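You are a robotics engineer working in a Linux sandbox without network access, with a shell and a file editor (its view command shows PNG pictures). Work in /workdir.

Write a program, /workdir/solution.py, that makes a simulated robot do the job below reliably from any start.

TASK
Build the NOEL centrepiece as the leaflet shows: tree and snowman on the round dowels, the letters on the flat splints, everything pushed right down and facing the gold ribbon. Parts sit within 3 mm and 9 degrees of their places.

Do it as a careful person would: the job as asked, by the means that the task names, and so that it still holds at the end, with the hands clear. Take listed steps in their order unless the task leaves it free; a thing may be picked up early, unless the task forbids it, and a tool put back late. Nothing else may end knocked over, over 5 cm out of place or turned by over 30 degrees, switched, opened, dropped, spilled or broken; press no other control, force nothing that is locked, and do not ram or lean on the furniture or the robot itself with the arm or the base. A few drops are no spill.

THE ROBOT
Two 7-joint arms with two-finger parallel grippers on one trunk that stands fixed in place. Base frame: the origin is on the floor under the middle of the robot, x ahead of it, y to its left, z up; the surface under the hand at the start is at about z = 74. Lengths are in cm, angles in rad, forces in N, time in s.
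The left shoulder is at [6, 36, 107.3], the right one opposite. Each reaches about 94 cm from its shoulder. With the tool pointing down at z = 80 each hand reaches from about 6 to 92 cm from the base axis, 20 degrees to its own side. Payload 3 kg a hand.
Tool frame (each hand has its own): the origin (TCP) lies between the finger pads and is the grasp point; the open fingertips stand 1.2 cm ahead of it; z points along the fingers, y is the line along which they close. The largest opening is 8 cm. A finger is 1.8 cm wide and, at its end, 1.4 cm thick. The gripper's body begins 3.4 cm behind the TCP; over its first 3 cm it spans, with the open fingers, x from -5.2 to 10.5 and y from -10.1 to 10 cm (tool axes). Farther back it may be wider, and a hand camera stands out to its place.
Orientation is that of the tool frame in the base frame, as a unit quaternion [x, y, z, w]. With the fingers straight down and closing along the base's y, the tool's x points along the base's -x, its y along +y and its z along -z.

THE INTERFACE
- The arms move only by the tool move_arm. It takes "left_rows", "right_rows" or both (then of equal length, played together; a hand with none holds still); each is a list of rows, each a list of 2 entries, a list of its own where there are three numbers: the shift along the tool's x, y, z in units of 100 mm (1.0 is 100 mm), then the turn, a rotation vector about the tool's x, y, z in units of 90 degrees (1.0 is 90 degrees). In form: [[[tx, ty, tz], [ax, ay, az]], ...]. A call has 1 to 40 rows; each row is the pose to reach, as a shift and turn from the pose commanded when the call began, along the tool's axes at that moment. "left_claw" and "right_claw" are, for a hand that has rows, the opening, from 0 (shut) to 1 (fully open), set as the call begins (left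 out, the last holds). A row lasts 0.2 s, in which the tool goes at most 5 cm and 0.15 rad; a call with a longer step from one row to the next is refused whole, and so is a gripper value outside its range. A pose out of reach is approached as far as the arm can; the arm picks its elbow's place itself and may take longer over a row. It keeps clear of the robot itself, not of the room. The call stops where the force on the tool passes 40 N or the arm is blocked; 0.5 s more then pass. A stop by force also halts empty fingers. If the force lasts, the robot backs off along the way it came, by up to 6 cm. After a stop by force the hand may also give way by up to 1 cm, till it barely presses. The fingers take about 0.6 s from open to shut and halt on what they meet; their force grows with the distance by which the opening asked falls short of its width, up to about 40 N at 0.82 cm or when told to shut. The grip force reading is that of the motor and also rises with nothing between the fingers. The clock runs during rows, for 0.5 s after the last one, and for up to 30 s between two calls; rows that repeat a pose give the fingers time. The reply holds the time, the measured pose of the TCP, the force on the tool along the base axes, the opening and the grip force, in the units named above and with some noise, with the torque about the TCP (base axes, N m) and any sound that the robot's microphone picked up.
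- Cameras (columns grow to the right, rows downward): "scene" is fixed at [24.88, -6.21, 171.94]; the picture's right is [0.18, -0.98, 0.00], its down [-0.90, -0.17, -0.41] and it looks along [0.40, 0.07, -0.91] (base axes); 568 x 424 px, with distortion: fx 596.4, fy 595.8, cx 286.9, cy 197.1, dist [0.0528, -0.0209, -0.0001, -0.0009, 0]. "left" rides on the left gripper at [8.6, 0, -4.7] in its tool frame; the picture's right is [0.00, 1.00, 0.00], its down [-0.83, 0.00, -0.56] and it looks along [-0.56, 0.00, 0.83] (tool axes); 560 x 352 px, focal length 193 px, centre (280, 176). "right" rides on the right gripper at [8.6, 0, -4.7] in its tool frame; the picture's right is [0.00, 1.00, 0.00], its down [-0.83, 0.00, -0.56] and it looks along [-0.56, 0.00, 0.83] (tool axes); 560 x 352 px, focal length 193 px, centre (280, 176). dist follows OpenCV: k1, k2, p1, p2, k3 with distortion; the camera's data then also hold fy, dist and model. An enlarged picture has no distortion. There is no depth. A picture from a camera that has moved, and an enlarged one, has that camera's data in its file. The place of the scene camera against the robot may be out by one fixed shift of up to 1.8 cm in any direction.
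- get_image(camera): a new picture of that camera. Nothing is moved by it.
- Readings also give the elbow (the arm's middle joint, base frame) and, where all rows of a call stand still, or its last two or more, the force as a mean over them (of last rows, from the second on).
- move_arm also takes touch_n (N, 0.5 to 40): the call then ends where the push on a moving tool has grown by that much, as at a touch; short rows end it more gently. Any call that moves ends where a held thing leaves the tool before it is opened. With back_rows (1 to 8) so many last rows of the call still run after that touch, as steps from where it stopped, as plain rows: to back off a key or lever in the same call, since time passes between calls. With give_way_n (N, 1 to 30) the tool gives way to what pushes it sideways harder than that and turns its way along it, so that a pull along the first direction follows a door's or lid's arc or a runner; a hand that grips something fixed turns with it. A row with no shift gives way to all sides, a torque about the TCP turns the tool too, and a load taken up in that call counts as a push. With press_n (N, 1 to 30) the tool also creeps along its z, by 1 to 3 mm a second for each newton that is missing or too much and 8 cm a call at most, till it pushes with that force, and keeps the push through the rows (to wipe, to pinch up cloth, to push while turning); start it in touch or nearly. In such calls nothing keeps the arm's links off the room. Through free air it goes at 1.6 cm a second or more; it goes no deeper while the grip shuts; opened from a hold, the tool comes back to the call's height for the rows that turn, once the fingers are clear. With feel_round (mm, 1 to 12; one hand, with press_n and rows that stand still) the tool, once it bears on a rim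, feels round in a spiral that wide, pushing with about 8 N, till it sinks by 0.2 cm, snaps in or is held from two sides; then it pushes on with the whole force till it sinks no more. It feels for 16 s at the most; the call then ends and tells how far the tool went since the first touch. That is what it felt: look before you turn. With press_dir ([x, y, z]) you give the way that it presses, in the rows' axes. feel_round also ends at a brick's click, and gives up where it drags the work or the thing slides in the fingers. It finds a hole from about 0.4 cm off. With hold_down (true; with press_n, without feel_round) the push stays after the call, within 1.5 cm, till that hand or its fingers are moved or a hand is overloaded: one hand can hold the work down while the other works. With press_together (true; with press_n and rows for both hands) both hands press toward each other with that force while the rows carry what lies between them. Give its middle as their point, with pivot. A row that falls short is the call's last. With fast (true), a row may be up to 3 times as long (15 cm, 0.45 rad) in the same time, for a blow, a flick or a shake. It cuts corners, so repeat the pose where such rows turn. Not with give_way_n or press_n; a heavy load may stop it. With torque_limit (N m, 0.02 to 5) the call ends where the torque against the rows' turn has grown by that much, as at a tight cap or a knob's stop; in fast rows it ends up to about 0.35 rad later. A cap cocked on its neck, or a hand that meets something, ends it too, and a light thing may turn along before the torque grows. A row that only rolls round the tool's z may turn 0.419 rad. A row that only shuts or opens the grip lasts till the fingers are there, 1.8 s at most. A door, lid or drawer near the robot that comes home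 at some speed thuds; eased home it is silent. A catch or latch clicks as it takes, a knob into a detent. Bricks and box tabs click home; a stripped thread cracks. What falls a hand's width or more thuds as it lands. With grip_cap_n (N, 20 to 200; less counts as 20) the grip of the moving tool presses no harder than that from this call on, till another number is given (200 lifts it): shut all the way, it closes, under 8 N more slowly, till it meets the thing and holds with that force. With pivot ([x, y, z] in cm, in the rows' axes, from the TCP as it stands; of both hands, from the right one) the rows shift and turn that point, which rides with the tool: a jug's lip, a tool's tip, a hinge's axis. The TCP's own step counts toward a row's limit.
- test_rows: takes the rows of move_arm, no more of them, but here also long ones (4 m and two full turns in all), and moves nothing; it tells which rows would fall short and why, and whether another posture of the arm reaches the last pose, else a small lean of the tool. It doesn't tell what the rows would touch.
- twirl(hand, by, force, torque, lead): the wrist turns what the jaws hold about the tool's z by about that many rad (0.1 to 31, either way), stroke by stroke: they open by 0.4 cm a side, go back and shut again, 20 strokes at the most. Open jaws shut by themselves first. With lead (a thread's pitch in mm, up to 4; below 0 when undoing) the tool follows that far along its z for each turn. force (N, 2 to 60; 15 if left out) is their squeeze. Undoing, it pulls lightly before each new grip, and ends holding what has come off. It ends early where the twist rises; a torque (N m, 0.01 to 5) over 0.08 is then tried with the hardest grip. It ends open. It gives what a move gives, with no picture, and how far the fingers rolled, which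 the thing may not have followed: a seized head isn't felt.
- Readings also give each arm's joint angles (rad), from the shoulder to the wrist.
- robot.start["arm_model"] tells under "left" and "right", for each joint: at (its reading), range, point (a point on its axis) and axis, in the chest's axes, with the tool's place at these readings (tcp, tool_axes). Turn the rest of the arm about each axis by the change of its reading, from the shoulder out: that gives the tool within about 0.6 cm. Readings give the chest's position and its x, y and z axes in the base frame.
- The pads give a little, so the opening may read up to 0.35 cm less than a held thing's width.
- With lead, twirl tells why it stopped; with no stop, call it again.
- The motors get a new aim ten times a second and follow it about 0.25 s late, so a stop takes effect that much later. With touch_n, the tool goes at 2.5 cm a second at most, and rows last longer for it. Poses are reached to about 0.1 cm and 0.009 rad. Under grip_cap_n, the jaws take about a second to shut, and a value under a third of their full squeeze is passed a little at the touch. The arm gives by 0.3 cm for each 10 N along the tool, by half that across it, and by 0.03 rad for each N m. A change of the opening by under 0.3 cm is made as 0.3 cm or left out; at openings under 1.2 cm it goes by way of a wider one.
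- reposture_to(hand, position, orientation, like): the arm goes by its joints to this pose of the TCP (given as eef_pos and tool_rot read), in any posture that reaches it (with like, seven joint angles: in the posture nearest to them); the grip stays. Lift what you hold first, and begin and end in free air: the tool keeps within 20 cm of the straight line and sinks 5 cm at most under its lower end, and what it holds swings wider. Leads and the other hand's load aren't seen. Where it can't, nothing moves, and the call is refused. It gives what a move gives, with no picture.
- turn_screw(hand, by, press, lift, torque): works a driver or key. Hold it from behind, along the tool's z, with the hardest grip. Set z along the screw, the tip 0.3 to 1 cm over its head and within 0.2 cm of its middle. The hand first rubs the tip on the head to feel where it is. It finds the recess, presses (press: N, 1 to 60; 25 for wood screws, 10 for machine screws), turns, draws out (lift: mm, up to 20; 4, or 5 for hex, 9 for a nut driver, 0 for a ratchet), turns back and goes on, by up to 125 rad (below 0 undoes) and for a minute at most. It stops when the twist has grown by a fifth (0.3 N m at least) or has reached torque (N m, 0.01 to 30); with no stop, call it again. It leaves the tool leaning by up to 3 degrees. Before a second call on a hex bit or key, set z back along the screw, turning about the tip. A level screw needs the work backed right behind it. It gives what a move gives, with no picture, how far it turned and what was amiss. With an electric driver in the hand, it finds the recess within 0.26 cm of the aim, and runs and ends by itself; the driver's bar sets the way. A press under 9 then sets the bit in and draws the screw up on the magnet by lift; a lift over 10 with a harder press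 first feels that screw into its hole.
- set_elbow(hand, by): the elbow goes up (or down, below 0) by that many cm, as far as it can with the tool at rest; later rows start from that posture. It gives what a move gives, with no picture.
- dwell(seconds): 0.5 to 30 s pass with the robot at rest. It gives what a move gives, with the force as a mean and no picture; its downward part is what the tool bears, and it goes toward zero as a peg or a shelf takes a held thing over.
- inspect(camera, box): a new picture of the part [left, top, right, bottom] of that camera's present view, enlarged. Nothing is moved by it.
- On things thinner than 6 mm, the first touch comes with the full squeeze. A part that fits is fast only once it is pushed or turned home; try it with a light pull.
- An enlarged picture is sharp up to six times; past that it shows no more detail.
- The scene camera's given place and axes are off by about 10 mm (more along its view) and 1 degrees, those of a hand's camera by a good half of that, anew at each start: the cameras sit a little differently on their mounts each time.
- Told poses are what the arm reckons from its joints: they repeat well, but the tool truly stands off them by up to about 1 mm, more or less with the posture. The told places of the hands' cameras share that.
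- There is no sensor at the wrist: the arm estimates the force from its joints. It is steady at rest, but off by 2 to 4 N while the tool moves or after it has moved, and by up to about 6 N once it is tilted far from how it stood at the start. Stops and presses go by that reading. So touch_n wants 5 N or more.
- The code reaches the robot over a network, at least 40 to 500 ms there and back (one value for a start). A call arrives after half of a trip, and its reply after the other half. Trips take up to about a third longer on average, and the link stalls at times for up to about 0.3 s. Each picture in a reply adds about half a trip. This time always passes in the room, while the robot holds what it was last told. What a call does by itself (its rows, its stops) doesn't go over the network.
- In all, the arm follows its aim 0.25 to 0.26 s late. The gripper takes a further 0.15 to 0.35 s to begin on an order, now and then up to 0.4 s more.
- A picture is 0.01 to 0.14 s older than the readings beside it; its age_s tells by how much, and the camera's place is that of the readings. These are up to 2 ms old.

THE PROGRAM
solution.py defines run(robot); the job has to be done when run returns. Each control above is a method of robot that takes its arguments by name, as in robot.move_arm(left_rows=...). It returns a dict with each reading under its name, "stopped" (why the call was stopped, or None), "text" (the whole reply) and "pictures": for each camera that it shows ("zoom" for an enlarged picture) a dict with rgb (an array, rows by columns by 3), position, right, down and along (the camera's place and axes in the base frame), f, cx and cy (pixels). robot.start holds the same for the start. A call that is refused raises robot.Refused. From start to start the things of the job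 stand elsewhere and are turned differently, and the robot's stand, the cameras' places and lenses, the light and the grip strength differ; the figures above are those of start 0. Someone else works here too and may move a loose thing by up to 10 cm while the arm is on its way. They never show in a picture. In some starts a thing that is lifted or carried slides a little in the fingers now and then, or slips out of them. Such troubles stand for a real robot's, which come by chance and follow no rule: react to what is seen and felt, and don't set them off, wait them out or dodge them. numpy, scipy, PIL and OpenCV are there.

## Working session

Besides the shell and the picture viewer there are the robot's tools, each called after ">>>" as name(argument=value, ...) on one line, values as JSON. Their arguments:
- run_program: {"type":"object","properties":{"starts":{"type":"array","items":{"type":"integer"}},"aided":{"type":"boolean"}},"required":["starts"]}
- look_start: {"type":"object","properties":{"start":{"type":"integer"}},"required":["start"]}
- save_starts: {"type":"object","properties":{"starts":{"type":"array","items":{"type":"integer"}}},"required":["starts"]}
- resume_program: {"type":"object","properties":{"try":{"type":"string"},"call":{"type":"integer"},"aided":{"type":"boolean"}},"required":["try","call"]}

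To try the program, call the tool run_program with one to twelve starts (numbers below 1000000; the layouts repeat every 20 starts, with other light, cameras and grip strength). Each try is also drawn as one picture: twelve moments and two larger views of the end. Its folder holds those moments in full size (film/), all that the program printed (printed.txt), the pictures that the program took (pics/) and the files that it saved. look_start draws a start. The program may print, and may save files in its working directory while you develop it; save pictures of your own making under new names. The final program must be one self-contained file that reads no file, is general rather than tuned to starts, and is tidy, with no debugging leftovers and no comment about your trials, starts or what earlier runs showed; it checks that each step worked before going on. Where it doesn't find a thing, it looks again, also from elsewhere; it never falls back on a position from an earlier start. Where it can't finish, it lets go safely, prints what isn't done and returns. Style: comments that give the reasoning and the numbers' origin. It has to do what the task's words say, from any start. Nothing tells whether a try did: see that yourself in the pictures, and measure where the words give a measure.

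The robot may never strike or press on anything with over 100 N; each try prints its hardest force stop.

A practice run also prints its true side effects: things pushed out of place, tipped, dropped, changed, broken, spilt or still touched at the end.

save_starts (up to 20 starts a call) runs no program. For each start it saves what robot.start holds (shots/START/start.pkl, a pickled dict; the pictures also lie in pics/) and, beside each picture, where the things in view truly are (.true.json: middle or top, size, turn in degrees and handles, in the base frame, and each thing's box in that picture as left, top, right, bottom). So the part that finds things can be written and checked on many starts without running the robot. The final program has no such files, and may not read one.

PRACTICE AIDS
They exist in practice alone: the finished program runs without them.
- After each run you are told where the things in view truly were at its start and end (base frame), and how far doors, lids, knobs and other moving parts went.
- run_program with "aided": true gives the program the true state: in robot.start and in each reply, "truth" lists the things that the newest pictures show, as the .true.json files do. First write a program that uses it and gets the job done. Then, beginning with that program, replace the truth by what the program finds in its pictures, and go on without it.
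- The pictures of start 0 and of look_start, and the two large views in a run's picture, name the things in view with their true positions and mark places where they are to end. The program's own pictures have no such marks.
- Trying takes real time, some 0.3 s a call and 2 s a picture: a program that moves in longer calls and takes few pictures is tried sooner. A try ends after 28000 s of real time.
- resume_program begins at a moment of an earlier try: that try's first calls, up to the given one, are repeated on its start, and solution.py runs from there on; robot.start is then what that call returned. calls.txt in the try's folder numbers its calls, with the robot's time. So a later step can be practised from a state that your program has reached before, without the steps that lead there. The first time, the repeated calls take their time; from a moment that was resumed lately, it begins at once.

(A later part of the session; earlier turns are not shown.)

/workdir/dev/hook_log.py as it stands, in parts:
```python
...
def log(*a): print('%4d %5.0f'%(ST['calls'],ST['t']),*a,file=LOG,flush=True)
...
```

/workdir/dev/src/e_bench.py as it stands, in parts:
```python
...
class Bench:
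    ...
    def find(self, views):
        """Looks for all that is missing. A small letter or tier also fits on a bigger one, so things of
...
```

```bash
cd /workdir/dev; cat src/d_arm.py src/d_hand.py; cat lg.sh; cat hook_log.py
```

```text
# ---------------------------------------------------------------- the arms

DOWN = np.diag([-1.0, 1.0, -1.0])  # fingers straight down, closing along the base's y
# A hand camera in its tool frame, from the robot's data. Columns: right, down, along.
MOUNT = pose((8.58, 0, -4.63), np.array([[0, 1, 0], [-0.8268, 0, -0.5625], [-0.5625, 0, 0.8268]]).T)
CAMERA_F, CAMERA_SIZE = 193.4, (560, 352)
FULL_OPENING, MOST_ROWS = 8.0, 40
STEEPEST = 1.1  # leaning further at the table, the hand would bring the forearm down among the things
UNTWISTED = [0, -0.8, 0, 2.65, 0, 1.3, 0]  # joint angles with the hand pointing down near the shoulder

Load = namedtuple("Load", "part grip pose")  # what a hand holds, how, and its pose in the tool frame


class Mishap(Exception):
    """A step did not go as planned."""


def tool_pose(place, yaw=0.0, lean=(0, 0, 0)):
    """The tool pointing down, turned by yaw about the vertical, then leaned by a rotation vector."""
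    return pose(place, turn(lean) @ turn(EZ * yaw) @ DOWN)


def yaw_and_lean(tool):
    lean = swing(-EZ, tool[:3, 2])
    flat = turn(-lean) @ tool[:3, :3] @ DOWN
    return np.arctan2(flat[1, 0], flat[0, 0]), lean


class Arm:
    """One arm with its camera. Rows are relative to the commanded pose, which no reading
    gives, so that pose is tracked here as the aim."""

    def __init__(self, robot, name, both):
        self.robot, self.name, self.both = robot, name, both
        self.side = 1 if name == "left" else -1
        self.shoulder = np.array([6.0, 36.0 * self.side, 107.3])
        self.mount, self.gains = MOUNT, np.ones(3)  # the camera's true mount and white, once calibrated
        self.trim = np.eye(4)  # from the TCP's reading to the TCP that goes with the camera's told place
        self.load = None
        self.read(robot.start)
        self.aim = self.measured

    def read(self, reply):
        axes = Rotation.from_quat(reply[self.name + "_tool_rot"]).as_matrix()
        self.measured = pose(reply[self.name + "_eef_pos"], axes) @ self.trim
        self.joints = np.array(reply[self.name + "_joint angles"])
        self.force = np.array(reply[self.name + "_contact_force"])
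        self.width, self.squeeze = reply[self.name + "_gripper_width"], reply[self.name + "_grasp_force"]

    def wrist_yaw(self, tool):
        """The tool's yaw, unwrapped to what the last joint can reach, and the margin to that
        joint's stops. The joint reads about the yaw less the bearing from the shoulder, and
        runs from -3.65 to 2.08 rad (mirrored in the two arms)."""
        away = tool[:3, 3] - self.shoulder
        middle = np.arctan2(away[1], away[0]) - self.side * 0.785
        off = wrap(yaw_and_lean(tool)[0] - middle)
        return middle + off, 2.86 - abs(off)

    def stretch(self, tool):
        """How far the wrist is from the shoulder. By the arm's model it lies 21 cm behind the TCP
        and 8.8 cm off the tool's axis, on the arm's side."""
        away = apply(tool, EZ * -21) - self.shoulder
        return np.hypot(away @ tool[:3, 2], np.linalg.norm(np.cross(away, tool[:3, 2])) - 8.8)

    def strain(self, tool, steepest=STEEPEST, leeway=0.5):
        """A cost for leaning the tool and for nearing a joint's stop. The elbow is straight at a stretch
        of 72 cm and shut at 21; there the arm swings into a posture that reaches less."""
        margin, lean, stretch = self.wrist_yaw(tool)[1], np.arccos(np.clip(-tool[2, 2], -1, 1)), self.stretch(tool)
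        if margin < 0.1 or lean > steepest or not 23 < stretch < 70:
            return np.inf
        return (2 * max(leeway - margin, 0) - 0.02 * margin + 0.1 * max(stretch - 60, 28 - stretch, 0) + 0.01 * stretch
                + 1.5 * lean ** 2)

    def between(self, start, goals, step=4.0, turn_step=0.13):
        """Poses on straight lines from start through the goals, turning the way round that the wrist allows."""
        poses = []
        for a, b in zip([start, *goals], goals):
            ends = np.array([(*p[:3, 3], self.wrist_yaw(p)[0], *yaw_and_lean(p)[1]) for p in (a, b)])
            change = ends[1] - ends[0]
            angle = abs(change[3]) + np.linalg.norm(change[4:])
            count = int(np.ceil(max(np.linalg.norm(change[:3]) / step, angle / turn_step, 1e-6)))
            poses += [tool_pose(v[:3], v[3], v[4:]) for v in np.linspace(*ends, count + 1)[1:]]
        return poses

    def rows(self, poses):
        rows, turned = [], np.zeros(3)
        for step in (self.trim @ inverse(self.aim) @ p @ inverse(self.trim) for p in poses):
            # Past half a turn, the rotation vector has to run on rather than flip.
            short = rotvec_of(step)
            turned = min((short, short - 2 * np.pi * unit(short)), key=lambda v: np.linalg.norm(v - turned))
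            rows.append([list(step[:3, 3] / 10), list(turned / (np.pi / 2))])
        return {self.name + "_rows": rows}

    def reaches(self, *goals):
        """Whether the arm can follow straight lines through the goals."""
        if min(map(self.stretch, self.between(self.aim, goals, 3, 0.3))) < min(22.5, self.stretch(self.aim)):
            return False
        try:
            return "fall short" not in self.robot.test_rows(**self.rows(self.between(self.aim, goals, 20, 0.7)))["text"]
        except self.robot.Refused:
            return False

    def twist(self):
        """Where the upper arm passes the vertical, the joints at its two ends wind up against each other,
        by up to about 0.8 rad; a long lean does that to the forearm. Wound up, they meet their stops early."""
        return np.abs(self.joints[[2, 4]]).max()

    def untwist(self, goal):
        """Goes to a pose in free air by the joints, with the elbow up."""
        told = goal @ inverse(self.trim)
        try:
            reply = self.robot.reposture_to(hand=self.name, position=list(told[:3, 3]), like=UNTWISTED,
                                            orientation=list(Rotation.from_matrix(told[:3, :3]).as_quat()))
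        except self.robot.Refused:
            return
        for arm in self.both:
            arm.read(reply)
            arm.aim = arm.measured

    def play(self, poses, **options):
        """One call through the poses. Returns why it stopped, or None."""
        try:
            reply = self.robot.move_arm(**self.rows(poses), **options)
        except self.robot.Refused as refusal:
            raise Mishap(f"a move was refused ({refusal})")
        for arm in self.both:
            arm.read(reply)
            # After a stop, and at rest in free air, the commanded pose is the measured one.
            if reply["stopped"] or gap(poses[0], poses[-1])[0] > 2 and "touch_n" not in options:
                arm.aim = arm.measured
            elif arm is self:
                arm.aim = poses[-1]
        distance, angle = gap(poses[-1], self.measured)
        return reply["stopped"] or ("the arm fell short" if distance > 1 or angle > 0.05 else None)

    def attempt(self, *goals, step=4.0, opening=None, **options):
        """Moves along straight lines through the goals. Returns why it stopped, or None."""
        if opening is not None:
            options[self.name + "_claw"] = float(opening / FULL_OPENING)
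        poses = [*self.between(self.aim, goals, step), goals[-1]]  # the repeat lets it settle
        alarms = 0
        while poses:
            why = self.play(poses[:MOST_ROWS], **options)
            if not why:
                poses = poses[MOST_ROWS:]
            elif "left the tool" in why and alarms < 3 and (not self.load or self.holds()):
                # Foam that settles in the jaws is reported as lost, too: go on from here.
                nearest = np.argmin([np.dot(gap(self.aim, p), (1, 10)) for p in poses[:MOST_ROWS]])
                poses, alarms = self.between(self.aim, [*poses[nearest + 1:], poses[-1]], step), alarms + 1
            else:
                return why
        return None

    def move(self, *goals, **options):
        why = self.attempt(*goals, **options)
        if why:
            raise Mishap(why)

    def wait(self):
        self.read(self.robot.dwell(seconds=0.5))

    def claw(self, opening, cap=200, rest=2):
        """Sets the fingers, which start up to 0.75 s late and take up to 1 s. Returns whether they
        came to rest for that many half seconds: on foam they overshoot and may hunt."""
        self.play([self.aim] * 4, **{self.name + "_claw": float(opening / FULL_OPENING)}, grip_cap_n=cap)
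        widths = [self.width]
        for _ in range(3 * rest):
            self.wait()
            widths.append(self.width)
            if len(widths) > rest and np.ptp(widths[-rest - 1:]) < 0.08:
                return True
        return False

    def close(self, opening, width):
        """Closes on a width to an opening, or shut with the least force. Returns whether the fingers came to rest.
        Closing, they may stop 1.5 mm past their aim; opening, they don't. So a slight squash is reached from below."""
        if 0 < width - opening < 0.2:
            self.claw(opening - 0.35)
        return self.claw(opening, rest=5) if opening else self.claw(0, cap=20)

    def holds(self):
        """Whether the fingers press on something. Empty, they read under 0.3 N unless they are shut."""
        for _ in range(3):
            if self.squeeze > 0.6 and self.width > 0.08:
                return True
            self.wait()
        return False

    def view(self, reply, camera):
        """The view in a reply. Hand and eye have to agree, so the readings are trimmed to it."""
        view = View(reply["pictures"][camera], self)
        change = inverse(self.measured) @ view.tool
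        self.trim, self.aim, self.measured = squared(self.trim @ change), squared(self.aim @ change), view.tool
        return view

    def picture(self, points=None):
        """A picture, enlarged to the given points if there are any."""
        if points is None:
            return self.view(self.robot.get_image(camera=self.name), self.name)
        seen = apply(inverse(self.measured @ self.mount), points)
        size = np.array(CAMERA_SIZE, float)
        pixels = np.clip(CAMERA_F * seen[:, :2] / np.maximum(seen[:, 2:], 1) + size / 2, 0, size)
        low, high = pixels.min(0), pixels.max(0)
        half = size / 2 * np.clip(((high - low) / size).max(), 1 / 6, 1)  # sharp up to six times
        middle = np.clip((low + high) / 2, half, size - half)
        window = [int(round(v)) for v in (*(middle - half), *(middle + half))]
        return self.view(self.robot.inspect(camera=self.name, box=window), "zoom")

    def panorama(self):
        """The camera's whole view at twice the size, from its four quarters."""
        width, height = CAMERA_SIZE[0] // 2, CAMERA_SIZE[1] // 2
        quarters = [self.robot.inspect(camera=self.name, box=[x, y, x + width, y + height])["pictures"]["zoom"]
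                    for y in (0, height) for x in (0, width)]
        return View({**quarters[0], "rgb": stitch([quarter["rgb"] for quarter in quarters])}, self)
# ---------------------------------------------------------------- room for the hand

# One finger in the tool frame, its pad's face on y = 0: the tip, then the shank that flares out behind.
FINGER = Shape([("white", box((-0.92, -0.03, -0.9), (0.92, 1.48, 1.2))),
                ("white", np.vstack([box((-0.95, 0.6, -0.9), (0.95, 1.48, -0.89)),
                                     box((-1.1, 1.6, -3.6), (1.1, 2.8, -2.3))]))], spacing=0.15)
PAD_MIDDLE = 0.3  # ahead of the TCP
# The rest of the hand as it shows in the other hand's camera, grown by 2 mm: the palm's front and
# back, the box beside it, the camera's stalk, the camera and the wrist.
HAND_SKIN = np.vstack([Convex(corners).skin(spacing) for corners, spacing in (
    (box((-2.5, -10.4, -6), (2.5, 10.4, -3.2)), 0.5), (box((-3.2, -10.4, -11), (3.2, 10.4, -5.8)), 0.7),
    (box((-5.4, -1.8, -8.2), (-2.5, 1.8, -4.4)), 0.5), (box((2, -0.9, -9.2), (8, 0.9, -4.8)), 0.5),
    (box((7.1, -2, -8.2), (11.5, 2, -3.4)), 0.5), (lathe([(5.7, -10.8), (7, -28)], 16), 1.0))])


def in_the_way(view, shape):
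    """What the hand puts between its camera and a shape: its fingers and what they hold."""
    things = [(FINGER, pose(EY * side * view.opening / 2, turn(EZ * np.pi * (side < 0)))) for side in (1, -1)]
    if view.load and view.load.part.shape is not shape:
        things.append((view.load.part.shape, view.load.pose))
    return [(thing, view.tool @ where) for thing, where in things]


def finger_points(*openings):
    """Points all over the fingers, at each of the openings."""
    return np.vstack([(FINGER.skin + EY * opening / 2) * (1, side, 1) for side in (1, -1) for opening in openings])


def hand_points(*openings):
    return np.vstack([HAND_SKIN, finger_points(*openings)])


class Relief:
    """How high things stand over each cell of the table. The hand always comes and leaves straight
    down and up, so what is clear of this relief is clear on the way, too."""
    CELL, CORNER, SIZE = 0.125, np.array([10.0, -70.0]), np.array([880, 1120])

    def __init__(self, things, floor):
        heights = np.full(self.SIZE, floor, np.float32)
        for shape, placed in things:
            for piece in shape.pieces:
                corners = self.cells(apply(placed, piece.corners))
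                window = tuple(map(slice, corners.min(0), corners.max(0) + 1))
                places = np.moveaxis(np.mgrid[window], 0, -1) * self.CELL + self.CORNER - placed[:2, 3]
                normals = piece.normals @ placed[:3, :3].T
                slopes = np.where(np.abs(normals[:, 2]) < 1e-6, 1e-6, normals[:, 2])
                levels = placed[2, 3] - (places @ normals[:, :2].T + piece.offsets) / slopes
                top, bottom = levels[..., slopes > 0].min(-1), levels[..., slopes < 0].max(-1)
                heights[window] = np.maximum(heights[window], np.where(top > bottom, top, floor))
        self.grown = {0: heights}

    def cells(self, points):
        return np.clip(np.rint((points[..., :2] - self.CORNER) / self.CELL).astype(int), 0, self.SIZE - 1)

    def heights(self, points, berth=0):
        """The height of the highest thing within a berth of each point, seen from above."""
        if berth not in self.grown:
            size = 2 * round(berth / self.CELL) + 1
            self.grown[berth] = cv2.dilate(self.grown[0], cv2.getStructuringElement(cv2.MORPH_ELLIPSE, (size, size)))
        return self.grown[berth][tuple(self.cells(points).T)]

    def rise(self, points, berth):
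        """How far points have to be raised to be clear by a berth; below 0 if they are clear."""
        return (self.heights(points, berth) - points[:, 2]).max()
#!/bin/bash
# compact log view: lg.sh RUN from to
grep -v "   test" /workdir/runs/$1/log.txt | awk -v a=${2:-0} -v b=${3:-99999} '$1>=a && $1<=b {$2=""; print}' | grep -v "refit.*True" | sed 's/ seen [0-9]* / /; s/ F \[.*//; s/ q \[.*//; s/ \+/ /g; s/\[ /[/g' | cut -c1-180
# ---- dev hook: logging
import pickle, time, os, traceback
np.set_printoptions(precision=2,suppress=True,linewidth=200)
LOG=open('log.txt','w'); ST=dict(t=0,calls=0,n=0,truth=[]); FITS=[]; RT={}
def log(*a): print('%4d %5.0f'%(ST['calls'],ST['t']),*a,file=LOG,flush=True)
class Spy:
    def __init__(s,r): s.r=r; s.start=r.start; s.Refused=r.Refused
    def __getattr__(s,k):
        f=getattr(s.r,k)
        def g(**kw):
            ST['calls']+=1
            t0=time.time(); r=f(**kw); e=RT.setdefault(k,[0,0]); e[0]+=1; e[1]+=time.time()-t0
            ST['t']=r.get('time_s',ST['t'])
            if r.get('truth'): ST['truth']=r['truth']
            if k=='move_arm':
                n='left' if 'left_rows' in kw else 'right'
                tail=[l for l in r['text'].split('\n') if 'heard' in l or 'sound' in l]
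                if r['stopped'] or tail: log('   STOP',(r['stopped'] or '').split(';')[0][11:],tail,r[n+'_eef_pos'],r[n+'_contact_force'])
            if k=='test_rows' and 'short' in r['text']: log('   test',r['text'][:5],r['text'].split('(',1)[-1][:110])
            return r
        return g
def draw(shape,placed,view,others=(),warp=np.eye(4)):
    img=np.ascontiguousarray(np.uint8(np.clip(view.rgb,0,255)))
    index,crease,points,pixels,normals=outline(shape,warp@placed,view,[*others,*in_the_way(view,shape)])
    if len(index)<2: return img
    off,sure=find_edges(view,pixels,normals,shape.paints[index],crease,0.08*np.median(view.scale(points)))
    for p,s in zip(pixels,sure):
        cv2.circle(img,tuple(int(round(x)) for x in p*16),24,(0,255,255) if s>0.5 else (255,0,255),-1,cv2.LINE_AA,4)
    return img
_bfit=Bench.fit
def bfit(self,thing,guess,views,**o):
    r=_bfit(self,thing,guess,views,**o); del FITS[:-150]; FITS.append((thing,guess,views,o,r,self.solids(thing,self.leaflet)[1:])); return r
Bench.fit=bfit
def dump(tag,thing):
    F=[f for f in FITS if f[0] is thing]
    if not F: return ''
    thing,guess,views,o,(X,sc,seen),others=max(F,key=lambda f:f[4][1]); ST['n']+=1
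    name='%03d_%s_%s'%(ST['n'],tag,thing.name[4:].replace("'s ",'_').replace(' ','_'))
    os.makedirs('ov',exist_ok=True)
    if views: cv2.imwrite('ov/'+name+'.jpg',np.hstack([draw(thing.shape,X,v,others,squashed(v,o.get('squash',(1,))[0])) for v in views[:2]])[...,::-1])
    pickle.dump(dict(guess=guess,X=X,o=o,thing=thing.name,others=[(t.name,t.pose) for t in JOB[0].bench.things if t.pose is not None and t is not thing],frame=JOB[0].bench.frame,
        views=[dict(tool=v.tool,camera=v.camera,f=v.f,middle=v.middle,jpg=cv2.imencode('.png',np.uint8(np.clip(v.rgb,0,255)))[1],opening=v.opening,gains=v.gains,load=v.load and (v.load.part.name,v.load.pose)) for v in views]),open('ov/'+name+'.pkl','wb'))
    d=apply(X,thing.shape.middle)-apply(guess,thing.shape.middle)
    return '[%d] sc %.2f seen %.0f d %s r %s n%d'%(ST['n'],sc,seen,d,np.degrees(rotvec_of(X@inverse(guess))).round(1),len(F))
def wrapm(cls,name,after=None,before=None):
    f=getattr(cls,name)
    def g(self,*a,**k):
        if before: before(self,*a,**k)
        try: r=f(self,*a,**k)
        except Mishap as e:
            if after: after(self,'MISHAP',*a,**k)
            log('  MISHAP',name,e); raise
        if after: after(self,r,*a,**k)
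        return r
    setattr(cls,name,g)
def pl(s,r,poses,**o):
    if r and 'short' in r: log('   play',r,'miss %.2f %.3f'%gap(poses[-1],s.measured),'trim',s.trim[:3,3])
wrapm(Arm,'play',pl)
def clear(*a,**k): FITS.clear()
def say(p):
    g=p.grip.tool; y,l=yaw_and_lean(p.goal@g); y0,l0=yaw_and_lean(p.start@g)
    return f"{p.part.name} {p.arm.name} cost {p.cost:.2f} w {p.grip.width:.1f} open {p.opening:.1f} at {(g[:3,3]+.3*g[:3,2]).round(1)} from {p.part.place().round(1)} yaw {np.degrees(y0):.0f} to {p.goal[:3,3].round(1)} yaw {np.degrees(y):.0f} lean {np.degrees(l[:2]).round()} rise {p.rise:.2f}"
def ih(s,r,arm,*a):
    if not isinstance(r,str): LAST['held']=r
    rel='' if isinstance(r,str) else 'rel %s %s'%(((r@arm.load.grip.tool)@pose(EZ*.3))[:3,3]-EZ*.3,np.degrees(rotvec_of(r@arm.load.grip.tool)).round(1))
    log('   hand w',arm.width,'N',arm.squeeze,rel,dump('hand',arm.load.part).split(' d ')[0],'n',len(FITS),'z %.2f'%arm.measured[2,3],'F',arm.force)
wrapm(Job,'in_hand',ih,clear)
wrapm(Job,'sight',lambda s,r,arm,part,h: log('   sight',r if isinstance(r,str) else r-apply(s.bench.frame,part.seat+EZ*part.depth),dump('peg',part.peg) if part.peg else ''),clear)
wrapm(Job,'examine',lambda s,r,part: log('  examine',part.name,'' if part.pose is None else (apply(inverse(s.bench.frame),part.place())-part.seat-part.shape.middle,'yaw %.1f tilt %.1f'%(np.degrees(yaw_of(part.pose)),np.degrees(tilt_of(part.pose)))),dump('exam',part).split(' d ')[0]),clear)
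wrapm(Job,'pick',None,lambda s,p: log('PICK',say(p),'q',p.arm.joints))
LAST={}
wrapm(Job,'sink',lambda s,r,arm,e,t,w: log('   sink',w,r,'' if isinstance(r,str) else 'foot %s'%((arm.measured@LAST['held']-e)[:3,3])))
wrapm(Job,'adjust',None,lambda s,p: log('ADJUST',say(p)))
wrapm(Job,'let_go',None,lambda s,arm,pl: log('   let go w',arm.width,arm.squeeze,'F',arm.force,'foot',(arm.measured@LAST.get('held',np.eye(4))-pl)[:3,3]))
wrapm(Arm,'close',lambda s,r,o,w: log('   close %.2f'%o,r,s.width,s.squeeze))
wrapm(Arm,'untwist',lambda s,r,g: log('   untwist',s.name,s.joints))
wrapm(Job,'next_step',lambda s,r,p: time.process_time()-LAST['c']>8 and log('   planned in %.0f'%(time.process_time()-LAST['c'])),lambda s,p: LAST.update(c=time.process_time()))
wrapm(Job,'pick'); wrapm(Job,'insert'); wrapm(Job,'set_down')
wrapm(Job,'calibrate',lambda s,r,arm,p: log('calib',arm.name,r if r is None or isinstance(r,str) else r[:3,3]))
wrapm(Job,'put_away',None,lambda s,a: log('PUT AWAY'))
def rf(s,r,thing,views,close=True):
    if close or not r: log('   refit',thing.name,r,dump('refit',thing))
wrapm(Bench,'refit',rf,clear)
def fnd(s,r,views):
    log('find: missing',[t.name for t in s.things if t.pose is None],'found',[(t.name,t.place().round(1).tolist(),round(np.degrees(tilt_of(t.pose)))) for t in ST['miss'] if t.pose is not None] if len(ST['miss'])<6 else '','cpu %.0f'%(time.process_time()-ST['c']))
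    if len(ST['miss'])<6 or any(t.pose is None for t in s.things):
        ST['n']+=1; os.makedirs('ov',exist_ok=True)
        pickle.dump(dict(missing=[t.name for t in ST['miss']],poses=[t.pose for t in s.things],done=[p.done for p in s.parts],frame=s.frame,views=[dict(tool=v.tool,camera=v.camera,f=v.f,middle=v.middle,jpg=cv2.imencode('.jpg',np.uint8(np.clip(v.rgb,0,255)),[1,97])[1],opening=v.opening,gains=v.gains,load=None) for v in views]),open('ov/%03d_find.pkl'%ST['n'],'wb'))
    FITS.clear()
def fnd0(s,views): ST['miss']=[t for t in s.things if t.pose is None]; ST['c']=time.process_time()
wrapm(Bench,'find',fnd,fnd0)
def checkpoint(s,part):
    if part.steps>1: return
    pickle.dump(dict(frame=s.bench.frame,poses=[t.pose for t in s.bench.things],done=[p.done for p in s.bench.parts],arms=[(a.mount,a.gains,a.trim,a.aim) for a in s.arms],call=ST['calls']),open('state_%02d.pkl'%s.bench.parts.index(part),'wb'))
    log('== BUILD',s.bench.parts.index(part),part.name)
wrapm(Job,'step',None,checkpoint)
wrapm(Job,'study',lambda s,r,part: log('  study',part.name,'' if part.pose is None else (part.place().round(1),'up',part.pose[:3,2],'yaw %.0f'%np.degrees(yaw_of(part.pose))),dump('study',part)),clear)
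def pres(s,r,g):
    if not isinstance(r,str): log('PRESENT',say(r[0]._replace(start=r[0].goal)),'giver z',g.measured[:3,2],'taker z',r[1][:3,2],'q',g.joints)
wrapm(Job,'present',pres); wrapm(Job,'hand_over'); wrapm(Job,'withdraw',None,lambda s,a: log('   withdraw',a.name,[(b.width,b.squeeze,b.force) for b in s.arms]))
wrapm(Job,'drag',lambda s,r,p: log('   dragged to',s.active.measured[:3,3],'F',s.active.force),lambda s,p: log('DRAG',p.name,p.place()))
JOB=[]
def run(robot):
    job=Job(Spy(robot)); JOB.append(job); t0=time.time()
    if robot.start['time_s']>1:
        words=open('/workdir/dev/resume.txt').read().split(); S=pickle.load(open(words[0],'rb'))
        ST['calls']=S['call']
        def prepare():
            job.bench=Bench(S['frame'])
            for t,p in zip(job.bench.things,S['poses']): t.pose=p
            for t,d in zip(job.bench.parts,S['done']): t.done=d
            for a,v in zip(job.arms,S['arms']): a.mount,a.gains,a.trim,a.aim=v; a.read(robot.start)
            if words[1:]:
                p=job.bench.parts[int(words[1])]; p.pose=None; p.last_place=np.array(words[2:5],float); p.steps=1
                for a in job.arms: a.aim=a.measured
                globals().get('DROPPED',set()).add(int(words[1]))
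        job.prepare=prepare
    job.work()
    import resource; log('END cpu %.0f real %.0f MB %d'%(time.process_time(),time.time()-t0,resource.getrusage(0).ru_maxrss//1024),{k:(v[0],round(v[1])) for k,v in RT.items()})
```

```bash
cd /workdir/dev; grep -n "BUILD" ../runs/048_start51/log.txt | cut -c1-80 | tail -8; ./lg.sh 048_start51 | awk '/BUILD 12/{f=1} f' | head -60
```

```text
80: 359   450 == BUILD 5 the smallest tier
94: 406   505 == BUILD 6 the star
110: 457   564 == BUILD 7 the body
125: 536   680 == BUILD 8 the head
140: 613   784 == BUILD 9 the hat
156: 662   842 == BUILD 10 the O's splint
172: 714   904 == BUILD 11 the N's splint
188: 767   971 == BUILD 12 the E's splint
767 == BUILD 12 the E's splint
768 PICK the E's splint left cost 1.54 w 0.3 open 1.7 at [0. 0. 3.] from [39.3 29.2 76.5] yaw -90 to [42.2 -3.4 75.6] yaw -90 lean [-24. -0.] rise 0.58
778 close 0.00 True 0.23 19.6
779 hand w 0.23 N 19.6 rel [0.06 0. -0.02] [0. 0. 0.] [115] sc 0.81 n 1 z 78.10
782 hand w 0.23 N 20.0 rel [0.06 0. -0.02] [0. 0. 0.] [116] sc 0.92 n 1 z 82.46
791 sight [-0.03 -0.06 0. ]
794 hand w 0.23 N 19.4 rel [0.06 0. -0.02] [0. 0. 0.] [117] sc 0.97 n 1 z 84.90
796 hand w 0.23 N 19.7 rel [0.06 0. -0.02] [0. 0. 0.] [118] sc 0.98 n 1 z 82.16
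800 hand w 0.23 N 19.3 rel [0.06 0. -0.02] [0. 0. 0.] [119] sc 0.99 n 1 z 80.54
800 sink 0.55 True foot [0.01 0.02 0.13]
801 STOP row 6 (left hand): the force on the tool changed by as much as was asked [] [42.18, -3.32, 80.27] [1.0, 3.1, 5.8]
803 hand w 0.25 N 19.8 rel [0.06 0. -0.02] [0. 0. 0.] [120] sc 0.83 n 1 z 79.70
803 sink 0.8 True foot [0.07 0.08 0.27]
803 let go w 0.25 19.8
818 examine the E's splint (array([0.04, 0.12, -0.31]), 'yaw -6.5 tilt 0.8') [121] sc 0.47 seen 8
818 MISHAP step there is no room for a grip
833 examine the E's splint (array([0.04, 0.09, -0.32]), 'yaw -8.6 tilt 1.6') [122] sc 0.49 seen 8
833 MISHAP step there is no room for a grip
848 examine the E's splint (array([0.06, 0.08, -0.34]), 'yaw -8.8 tilt 2.6') [123] sc 0.50 seen 8
848 MISHAP step there is no room for a grip
863 examine the E's splint (array([0. , 0.09, -0.27]), 'yaw -8.4 tilt 2.8') [124] sc 0.48 seen 8
863 MISHAP step there is no room for a grip
878 examine the E's splint (array([0.02, 0.08, -0.33]), 'yaw -8.7 tilt 3.4') [125] sc 0.49 seen 8
878 MISHAP step there is no room for a grip
893 examine the E's splint (array([-0.01, 0.07, -0.28]), 'yaw -8.8 tilt 3.7') [126] sc 0.48 seen 8
893 MISHAP step there is no room for a grip
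908 examine the E's splint (array([-0. , 0.07, -0.33]), 'yaw -7.9 tilt 4.9') [127] sc 0.49 seen 8
908 MISHAP step there is no room for a grip
923 examine the E's splint (array([-0.08, 0.04, -0.26]), 'yaw -8.4 tilt 6.3') [128] sc 0.49 seen 10
923 MISHAP step there is no room for a grip
938 examine the E's splint (array([-0.1 , 0.03, -0.31]), 'yaw -10.5 tilt 7.6') [129] sc 0.48 seen 10
938 MISHAP step there is no room for a grip
953 examine the E's splint (array([-0.13, 0.05, -0.31]), 'yaw -11.2 tilt 8.0') [130] sc 0.49 seen 9
953 MISHAP step there is no room for a grip
968 examine the E's splint (array([-0.12, 0.03, -0.32]), 'yaw -10.7 tilt 8.7') [131] sc 0.49 seen 10
968 MISHAP step there is no room for a grip
983 examine the E's splint (array([-0.14, 0.03, -0.32]), 'yaw -11.2 tilt 9.4') [132] sc 0.48 seen 9
983 MISHAP step there is no room for a grip
996 examine the E's splint (array([-0.19, 0.07, -0.26]), 'yaw -9.9 tilt 9.6') [133] sc 0.48 seen 10
996 MISHAP step there is no room for a grip
1002 END cpu 96 real 937 MB 303 {'move_arm': (423, 450), 'get_image': (15, 8), 'test_rows': (213, 49), 'inspect': (274, 131), 'dwell': (77, 46)}
```

```bash
cd /workdir/dev; ./lg.sh 048_start56 | awk '/BUILD 7 /{f=1} /BUILD 8 /{f=0} f' | head -70; echo ......; ./lg.sh 048_start56 | tail -30
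```

```text
457 == BUILD 7 the body
471 study the body (array([61.7, -15.2, 77.1]), 'up', array([0., 0., 1.]), 'yaw 157') [65] sc 0.85 d [0.05 0. 0.05] r [0.6 -0.3 -0.5] n1
472 PICK the body right cost 1.22 w 5.0 open 6.4 at [-0. -0. 2.2] from [61.7 -15.2 77.1] yaw 157 to [53.3 -12.1 77.6] yaw 0 lean [0. -0.] rise 3.22
485 close 4.00 True 4.08 3.4
486 hand w 4.08 N 3.4 rel [0.11 0.01 -0.05] [0.1 -0.7 -0. ] [68] sc 0.65 n 76 z 77.39
489 hand w 4.08 N 1.9 rel [0.05 0.01 0.14] [0. -1.5 -0.1] [69] sc 0.84 n 1 z 80.39
498 sight [0.1 0.15 0.01] [70] sc 0.97 d [-0.06 0.24 0.03] r [-1.4 0.1 0.2] n1
501 hand w 4.03 N 1.5 rel [0.01 0.01 0.45] [0.1 -1.1 0.2] [71] sc 0.83 n 3 z 92.87
503 hand w 4.03 N 1.3 rel [0.02 0.01 0.45] [0.2 -1.1 0.2] [72] sc 0.88 n 1 z 90.68
507 hand w 4.1 N 4.4 rel [0.02 0.01 0.35] [0.1 -1.1 -0.2] [73] sc 0.88 n 3 z 88.92
507 sink 0.55 True foot [0.02 0.01 0.14]
511 let go w 4.75 0.0
536 examine the body (array([0.05, 0.09, 0.04]), 'yaw 3.6 tilt 0.1') [74] sc 0.80 seen 69
......
1783 examine the largest tier (array([0.06, 0.13, 0.03]), 'yaw 17.8 tilt 0.1') [243] sc 0.96 seen 41
1792 examine the large tier (array([0.05, 0.11, 0.05]), 'yaw -18.0 tilt 0.3') [244] sc 0.83 seen 38
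1801 examine the small tier (array([0.05, 0.12, 0.04]), 'yaw 151.5 tilt 0.3') [245] sc 0.84 seen 32
1810 examine the smallest tier (array([0.06, 0.15, 0.08]), 'yaw 3.0 tilt 0.6') [246] sc 0.74 seen 19
1819 examine the star (array([0.04, 0.15, 0.01]), 'yaw -174.0 tilt 0.3') [247] sc 0.78 seen 71
1840 examine the body (array([0.03, 0.14, 0.03]), 'yaw 7.3 tilt 1.2') [248] sc 0.81 seen 111
1840 MISHAP step there is no room for a grip
1865 examine the body (array([0.01, 0.14, 0.03]), 'yaw 7.2 tilt 1.5') [249] sc 0.81 seen 112
1865 MISHAP step there is no room for a grip
1890 examine the body (array([0.02, 0.15, 0.04]), 'yaw 7.1 tilt 1.4') [250] sc 0.81 seen 112
1890 MISHAP step there is no room for a grip
1915 examine the body (array([0.03, 0.15, 0.04]), 'yaw 7.2 tilt 1.7') [251] sc 0.81 seen 112
1915 MISHAP step there is no room for a grip
1940 examine the body (array([0.02, 0.15, 0.03]), 'yaw 7.1 tilt 1.6') [252] sc 0.81 seen 111
1940 MISHAP step there is no room for a grip
1965 examine the body (array([0.03, 0.15, 0.04]), 'yaw 7.1 tilt 1.7') [253] sc 0.82 seen 111
1965 MISHAP step there is no room for a grip
1990 examine the body (array([0.03, 0.15, 0.03]), 'yaw 7.2 tilt 1.3') [254] sc 0.81 seen 112
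1990 MISHAP step there is no room for a grip
2015 examine the body (array([0.02, 0.14, 0.03]), 'yaw 7.1 tilt 1.4') [255] sc 0.82 seen 112
2015 MISHAP step there is no room for a grip
2040 examine the body (array([0.03, 0.15, 0.03]), 'yaw 7.3 tilt 1.1') [256] sc 0.82 seen 112
2040 MISHAP step there is no room for a grip
2065 examine the body (array([0.02, 0.14, 0.05]), 'yaw 7.1 tilt 1.5') [257] sc 0.81 seen 112
2065 MISHAP step there is no room for a grip
2090 examine the body (array([0.02, 0.14, 0.02]), 'yaw 7.3 tilt 1.0') [258] sc 0.81 seen 112
2090 MISHAP step there is no room for a grip
2115 examine the body (array([0.01, 0.14, 0.03]), 'yaw 7.1 tilt 1.7') [259] sc 0.82 seen 112
2115 MISHAP step there is no room for a grip
2121 END cpu 383 real 2185 MB 303 {'move_arm': (829, 1113), 'get_image': (23, 10), 'test_rows': (448, 129), 'inspect': (669, 282), 'dwell': (144, 103), 'reposture_to': (8, 9)}
```

```bash
cd /workdir/runs/048_start51; ls ov | grep -E "^(119|120|121|122|133)_"; cat /workdir/dev/mont.py; cd /workdir/dev; python3 mont.py ../runs/048_start51/ov/119_*.jpg ../runs/048_start51/ov/120_*.jpg ../runs/048_start51/ov/121_*.jpg ../runs/048_start51/ov/133_*.jpg
```

```text
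119_hand_E_splint.jpg
119_hand_E_splint.pkl
120_hand_E_splint.jpg
120_hand_E_splint.pkl
121_exam_E_splint.jpg
121_exam_E_splint.pkl
122_exam_E_splint.jpg
122_exam_E_splint.pkl
133_exam_E_splint.jpg
133_exam_E_splint.pkl
import sys
from PIL import Image, ImageDraw
def mont(files,out,cols=2,scale=1.0,rot=False,label=True):
    ims=[Image.open(f).convert('RGB') for f in files]
    W=max(i.width for i in ims); H=max(i.height for i in ims)
    W=int(W*scale);H=int(H*scale)
    rows=(len(ims)+cols-1)//cols
    m=Image.new('RGB',(W*cols,H*rows))
    for k,i in enumerate(ims):
        if rot: i=i.rotate(180)
        i=i.resize((int(i.width*scale),int(i.height*scale)),Image.LANCZOS)
        if label: ImageDraw.Draw(i).text((3,3),files[k].split('/')[-1][:-4],fill=(255,255,0))
        m.paste(i,((k%cols)*W,(k//cols)*H))
    m.save(out)
if __name__=='__main__':
    a=sys.argv[1:]; cols=2; scale=1.0; rot=False; out='/tmp/m.png'
    while a[0].startswith('-'):
        o=a.pop(0)
        if o=='-c': cols=int(a.pop(0))
        if o=='-s': scale=float(a.pop(0))
        if o=='-r': rot=True
        if o=='-o': out=a.pop(0)
    mont(a,out,cols,scale,rot)
```

View /tmp/m.png

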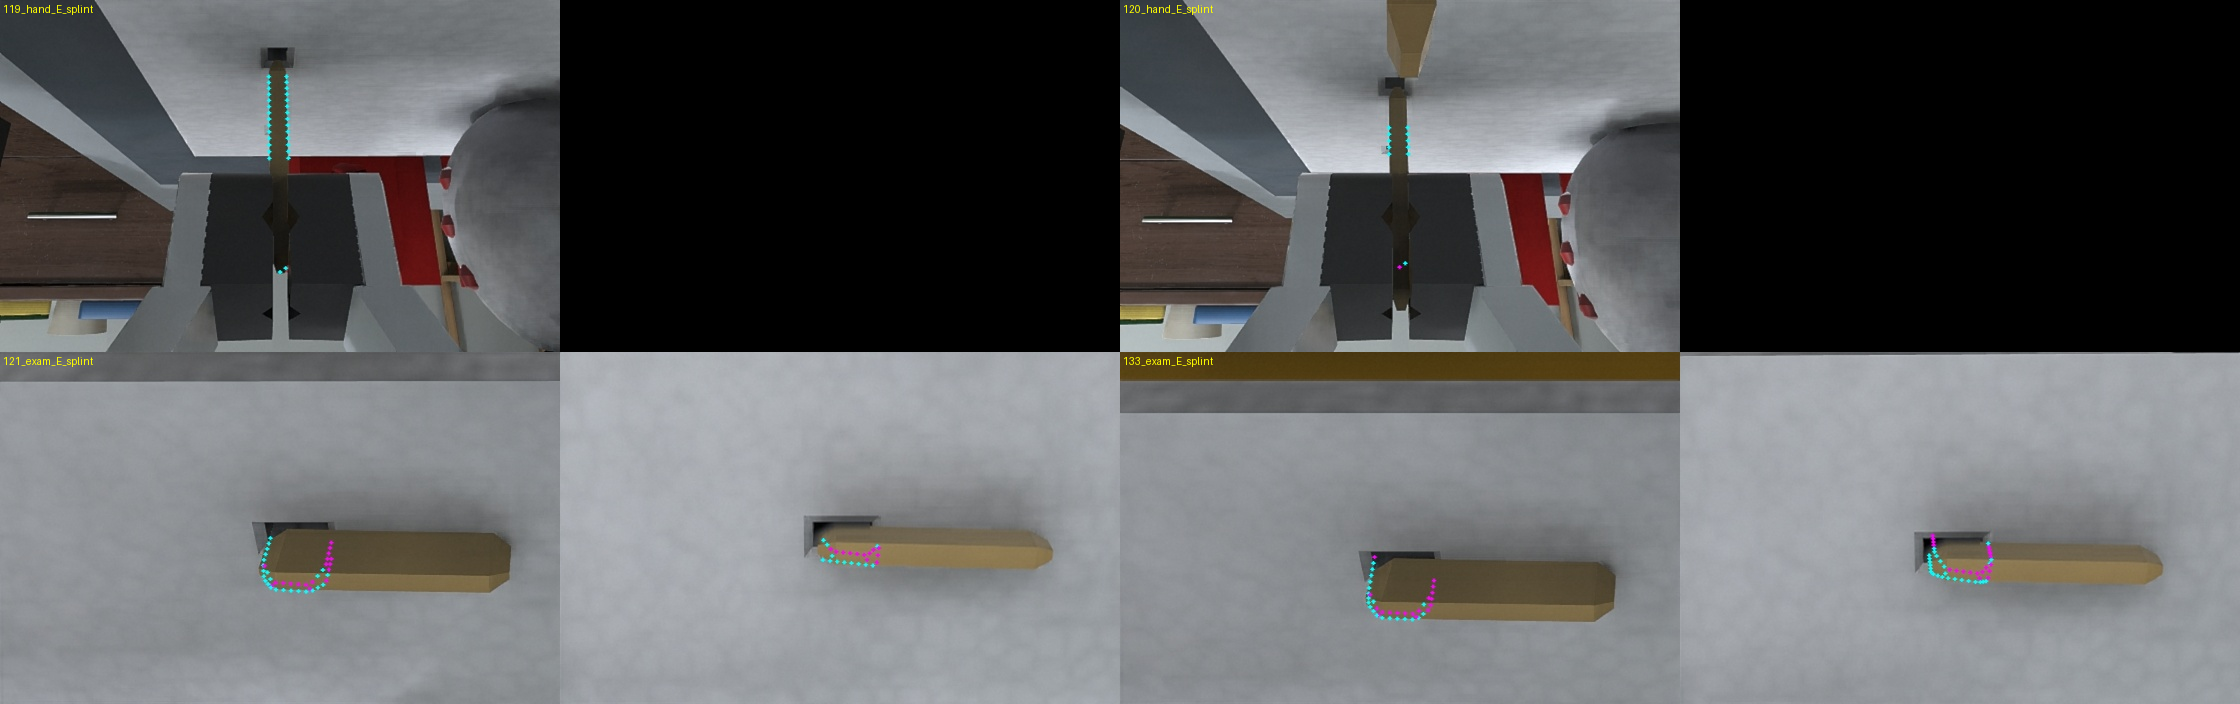

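```bash
cd /workdir/dev; cat > stat_stick.py <<'E'
import sys,re,glob
for run in sys.argv[1:]:
  for d in sorted(glob.glob('/workdir/runs/%s_*'%run)):
    try: L=[l for l in open(d+'/log.txt') if '   test' not in l]
    except: continue
    cur=None; out=''
    for l in L:
        t=l[11:].strip()
        if t.startswith('PICK') or t.startswith('ADJUST') or t.startswith('== BUILD') or t.startswith('END'):
            if cur and ('STOP' in out or 'False' in out or 'MISHAP' in out or 'ALL' in sys.argv): print(d[-11:],cur,out)
            cur=None; out=''
            m=re.match(r"PICK the (.*?(splint|dowel)) (\w+) cost \S+ w (\S+).* yaw (\S+) lean (.*?\]) rise (\S+)",t)
            if m: cur='%s %s w%s yaw %s lean %s rise %s:'%(m[1][:9],m[3],m[4],m[5],re.sub(' +',' ',m[6]),m[7])
        elif cur:
            if t.startswith('sink'): out+=' |'+re.sub(' +',' ',t[5:]).replace('foot ','')
            elif t.startswith('STOP'): out+=' |STOP'+re.sub(r'.*\[\] \[\S+ \S+ ','z',t)
            elif t.startswith('MISHAP'): out+=' |'+t[:40]
            elif t.startswith('examine'): out+=' |ex'+re.sub(' +',' ',t[t.find('(')+6:t.find(')')])+t[-17:]
            elif t.startswith('sight'): out+=' |s'+re.sub(' +',' ',t[5:])
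E
python3 stat_stick.py 046 048 | cut -c1-420
```

```text
046_start41 N's splin right w0.3 yaw 90 lean [-24. 0.] rise 0.48:  |s [-0.02 0.01 0. ] |0.55 True [-0.04 0.07 0.19] |STOPz80.35] [-1.0, 1.3, 5.5] |STOPz80.36] [0.8, 1.9, 4.5] |0.8 False [-0.07 0.06 1.15] |s [-0.02 0.01 0. ] |0.55 True [ 0.08 -0.06 0.12] |0.8 True [ 0.06 -0.03 0.09] |ex([-0.05, 0.09, 0.19]] sc 0.88 seen 11
048_start49 E's splin left w0.3 yaw -90 lean [-24. -0.] rise 0.58:  |STOPSTOP row 6 (left hand): the held thing left the tool ['heard: thud'] [40.37, 11.79, 93.11] [0.2, -0.8, -1.0] |s MISHAP |MISHAP sight stopped in row 6 (left hand |MISHAP insert stopped in row 6 (left han |MISHAP step stopped in row 6 (left hand)
048_start49 E's splin left w0.8 yaw 0 lean [ 0. -24.] rise 0.48:  |s [0.11 0.07 0. ] |MISHAP insert it has slid too far in the |MISHAP step it has slid too far in the f |STOPz76.44] [0.5, -0.8, 1.8]
048_start49 E's splin left w0.8 yaw -89 lean [0. 1.] rise 0.00:  |STOPz76.19] [0.1, -0.7, -0.9] |s [-0.01 0.07 0. ] |0.55 True [ 0.1 0.02 -0.1 ] |0.8 True [ 0.12 -0. -0.09] |ex([-0.02, 0.05, -0.08]] sc 0.90 seen 10
048_start51 E's splin left w0.3 yaw -90 lean [-24. -0.] rise 0.58:  |s [-0.03 -0.06 0. ] |0.55 True [0.01 0.02 0.13] |STOPz80.27] [1.0, 3.1, 5.8] |0.8 True [0.07 0.08 0.27] |ex([ 0.04, 0.12, -0.31]1] sc 0.47 seen 8 |MISHAP step there is no room for a grip |ex([ 0.04, 0.09, -0.32]2] sc 0.49 seen 8 |MISHAP step there is no room for a grip |ex([ 0.06, 0.08, -0.34]3] sc 0.50 seen 8 |MISHAP step there is no room for a gri
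048_start54 E's splin left w0.3 yaw -90 lean [-24. -0.] rise 0.58:  |s [0.04 0.02 0. ] |MISHAP insert it has slid too far in the |MISHAP step it has slid too far in the f
048_start54 E's splin left w0.3 yaw -45 lean [-2. 2.] rise 0.00:  |STOPz76.28] [-0.8, -2.9, 2.8] |s [0. 0.06 0. ] |0.55 True [ 0.07 -0.07 0.15] |0.8 True [ 0.08 -0.03 0.07] |ex([0.13, 0.07, 0.02]] sc 0.92 seen 11
048_start56 N's splin left w0.3 yaw -90 lean [-24. -0.] rise 0.48:  |s [ 0.03 -0.13 0. ] |0.55 True [ 0. -0. 0.08] |STOPz80.76] [1.3, 1.1, 4.6] |STOPz80.72] [1.4, -0.1, 5.5] |0.8 False [ 0.03 -0.09 1.16] |s [ 0.02 -0.04 0. ] |0.55 True [-0.04 -0.08 -0.03] |STOPz80.75] [0.2, 0.5, 6.1] |STOPz80.7] [0.8, 0.6, 7.0] |0.8 False [-0.02 -0.03 1.14] |s [ 0.04 -0.04 0. ] |0.55 True [ 0.09 0.09 -0.01] |STOPz80.7] [-0.5, -0.1, 6
```

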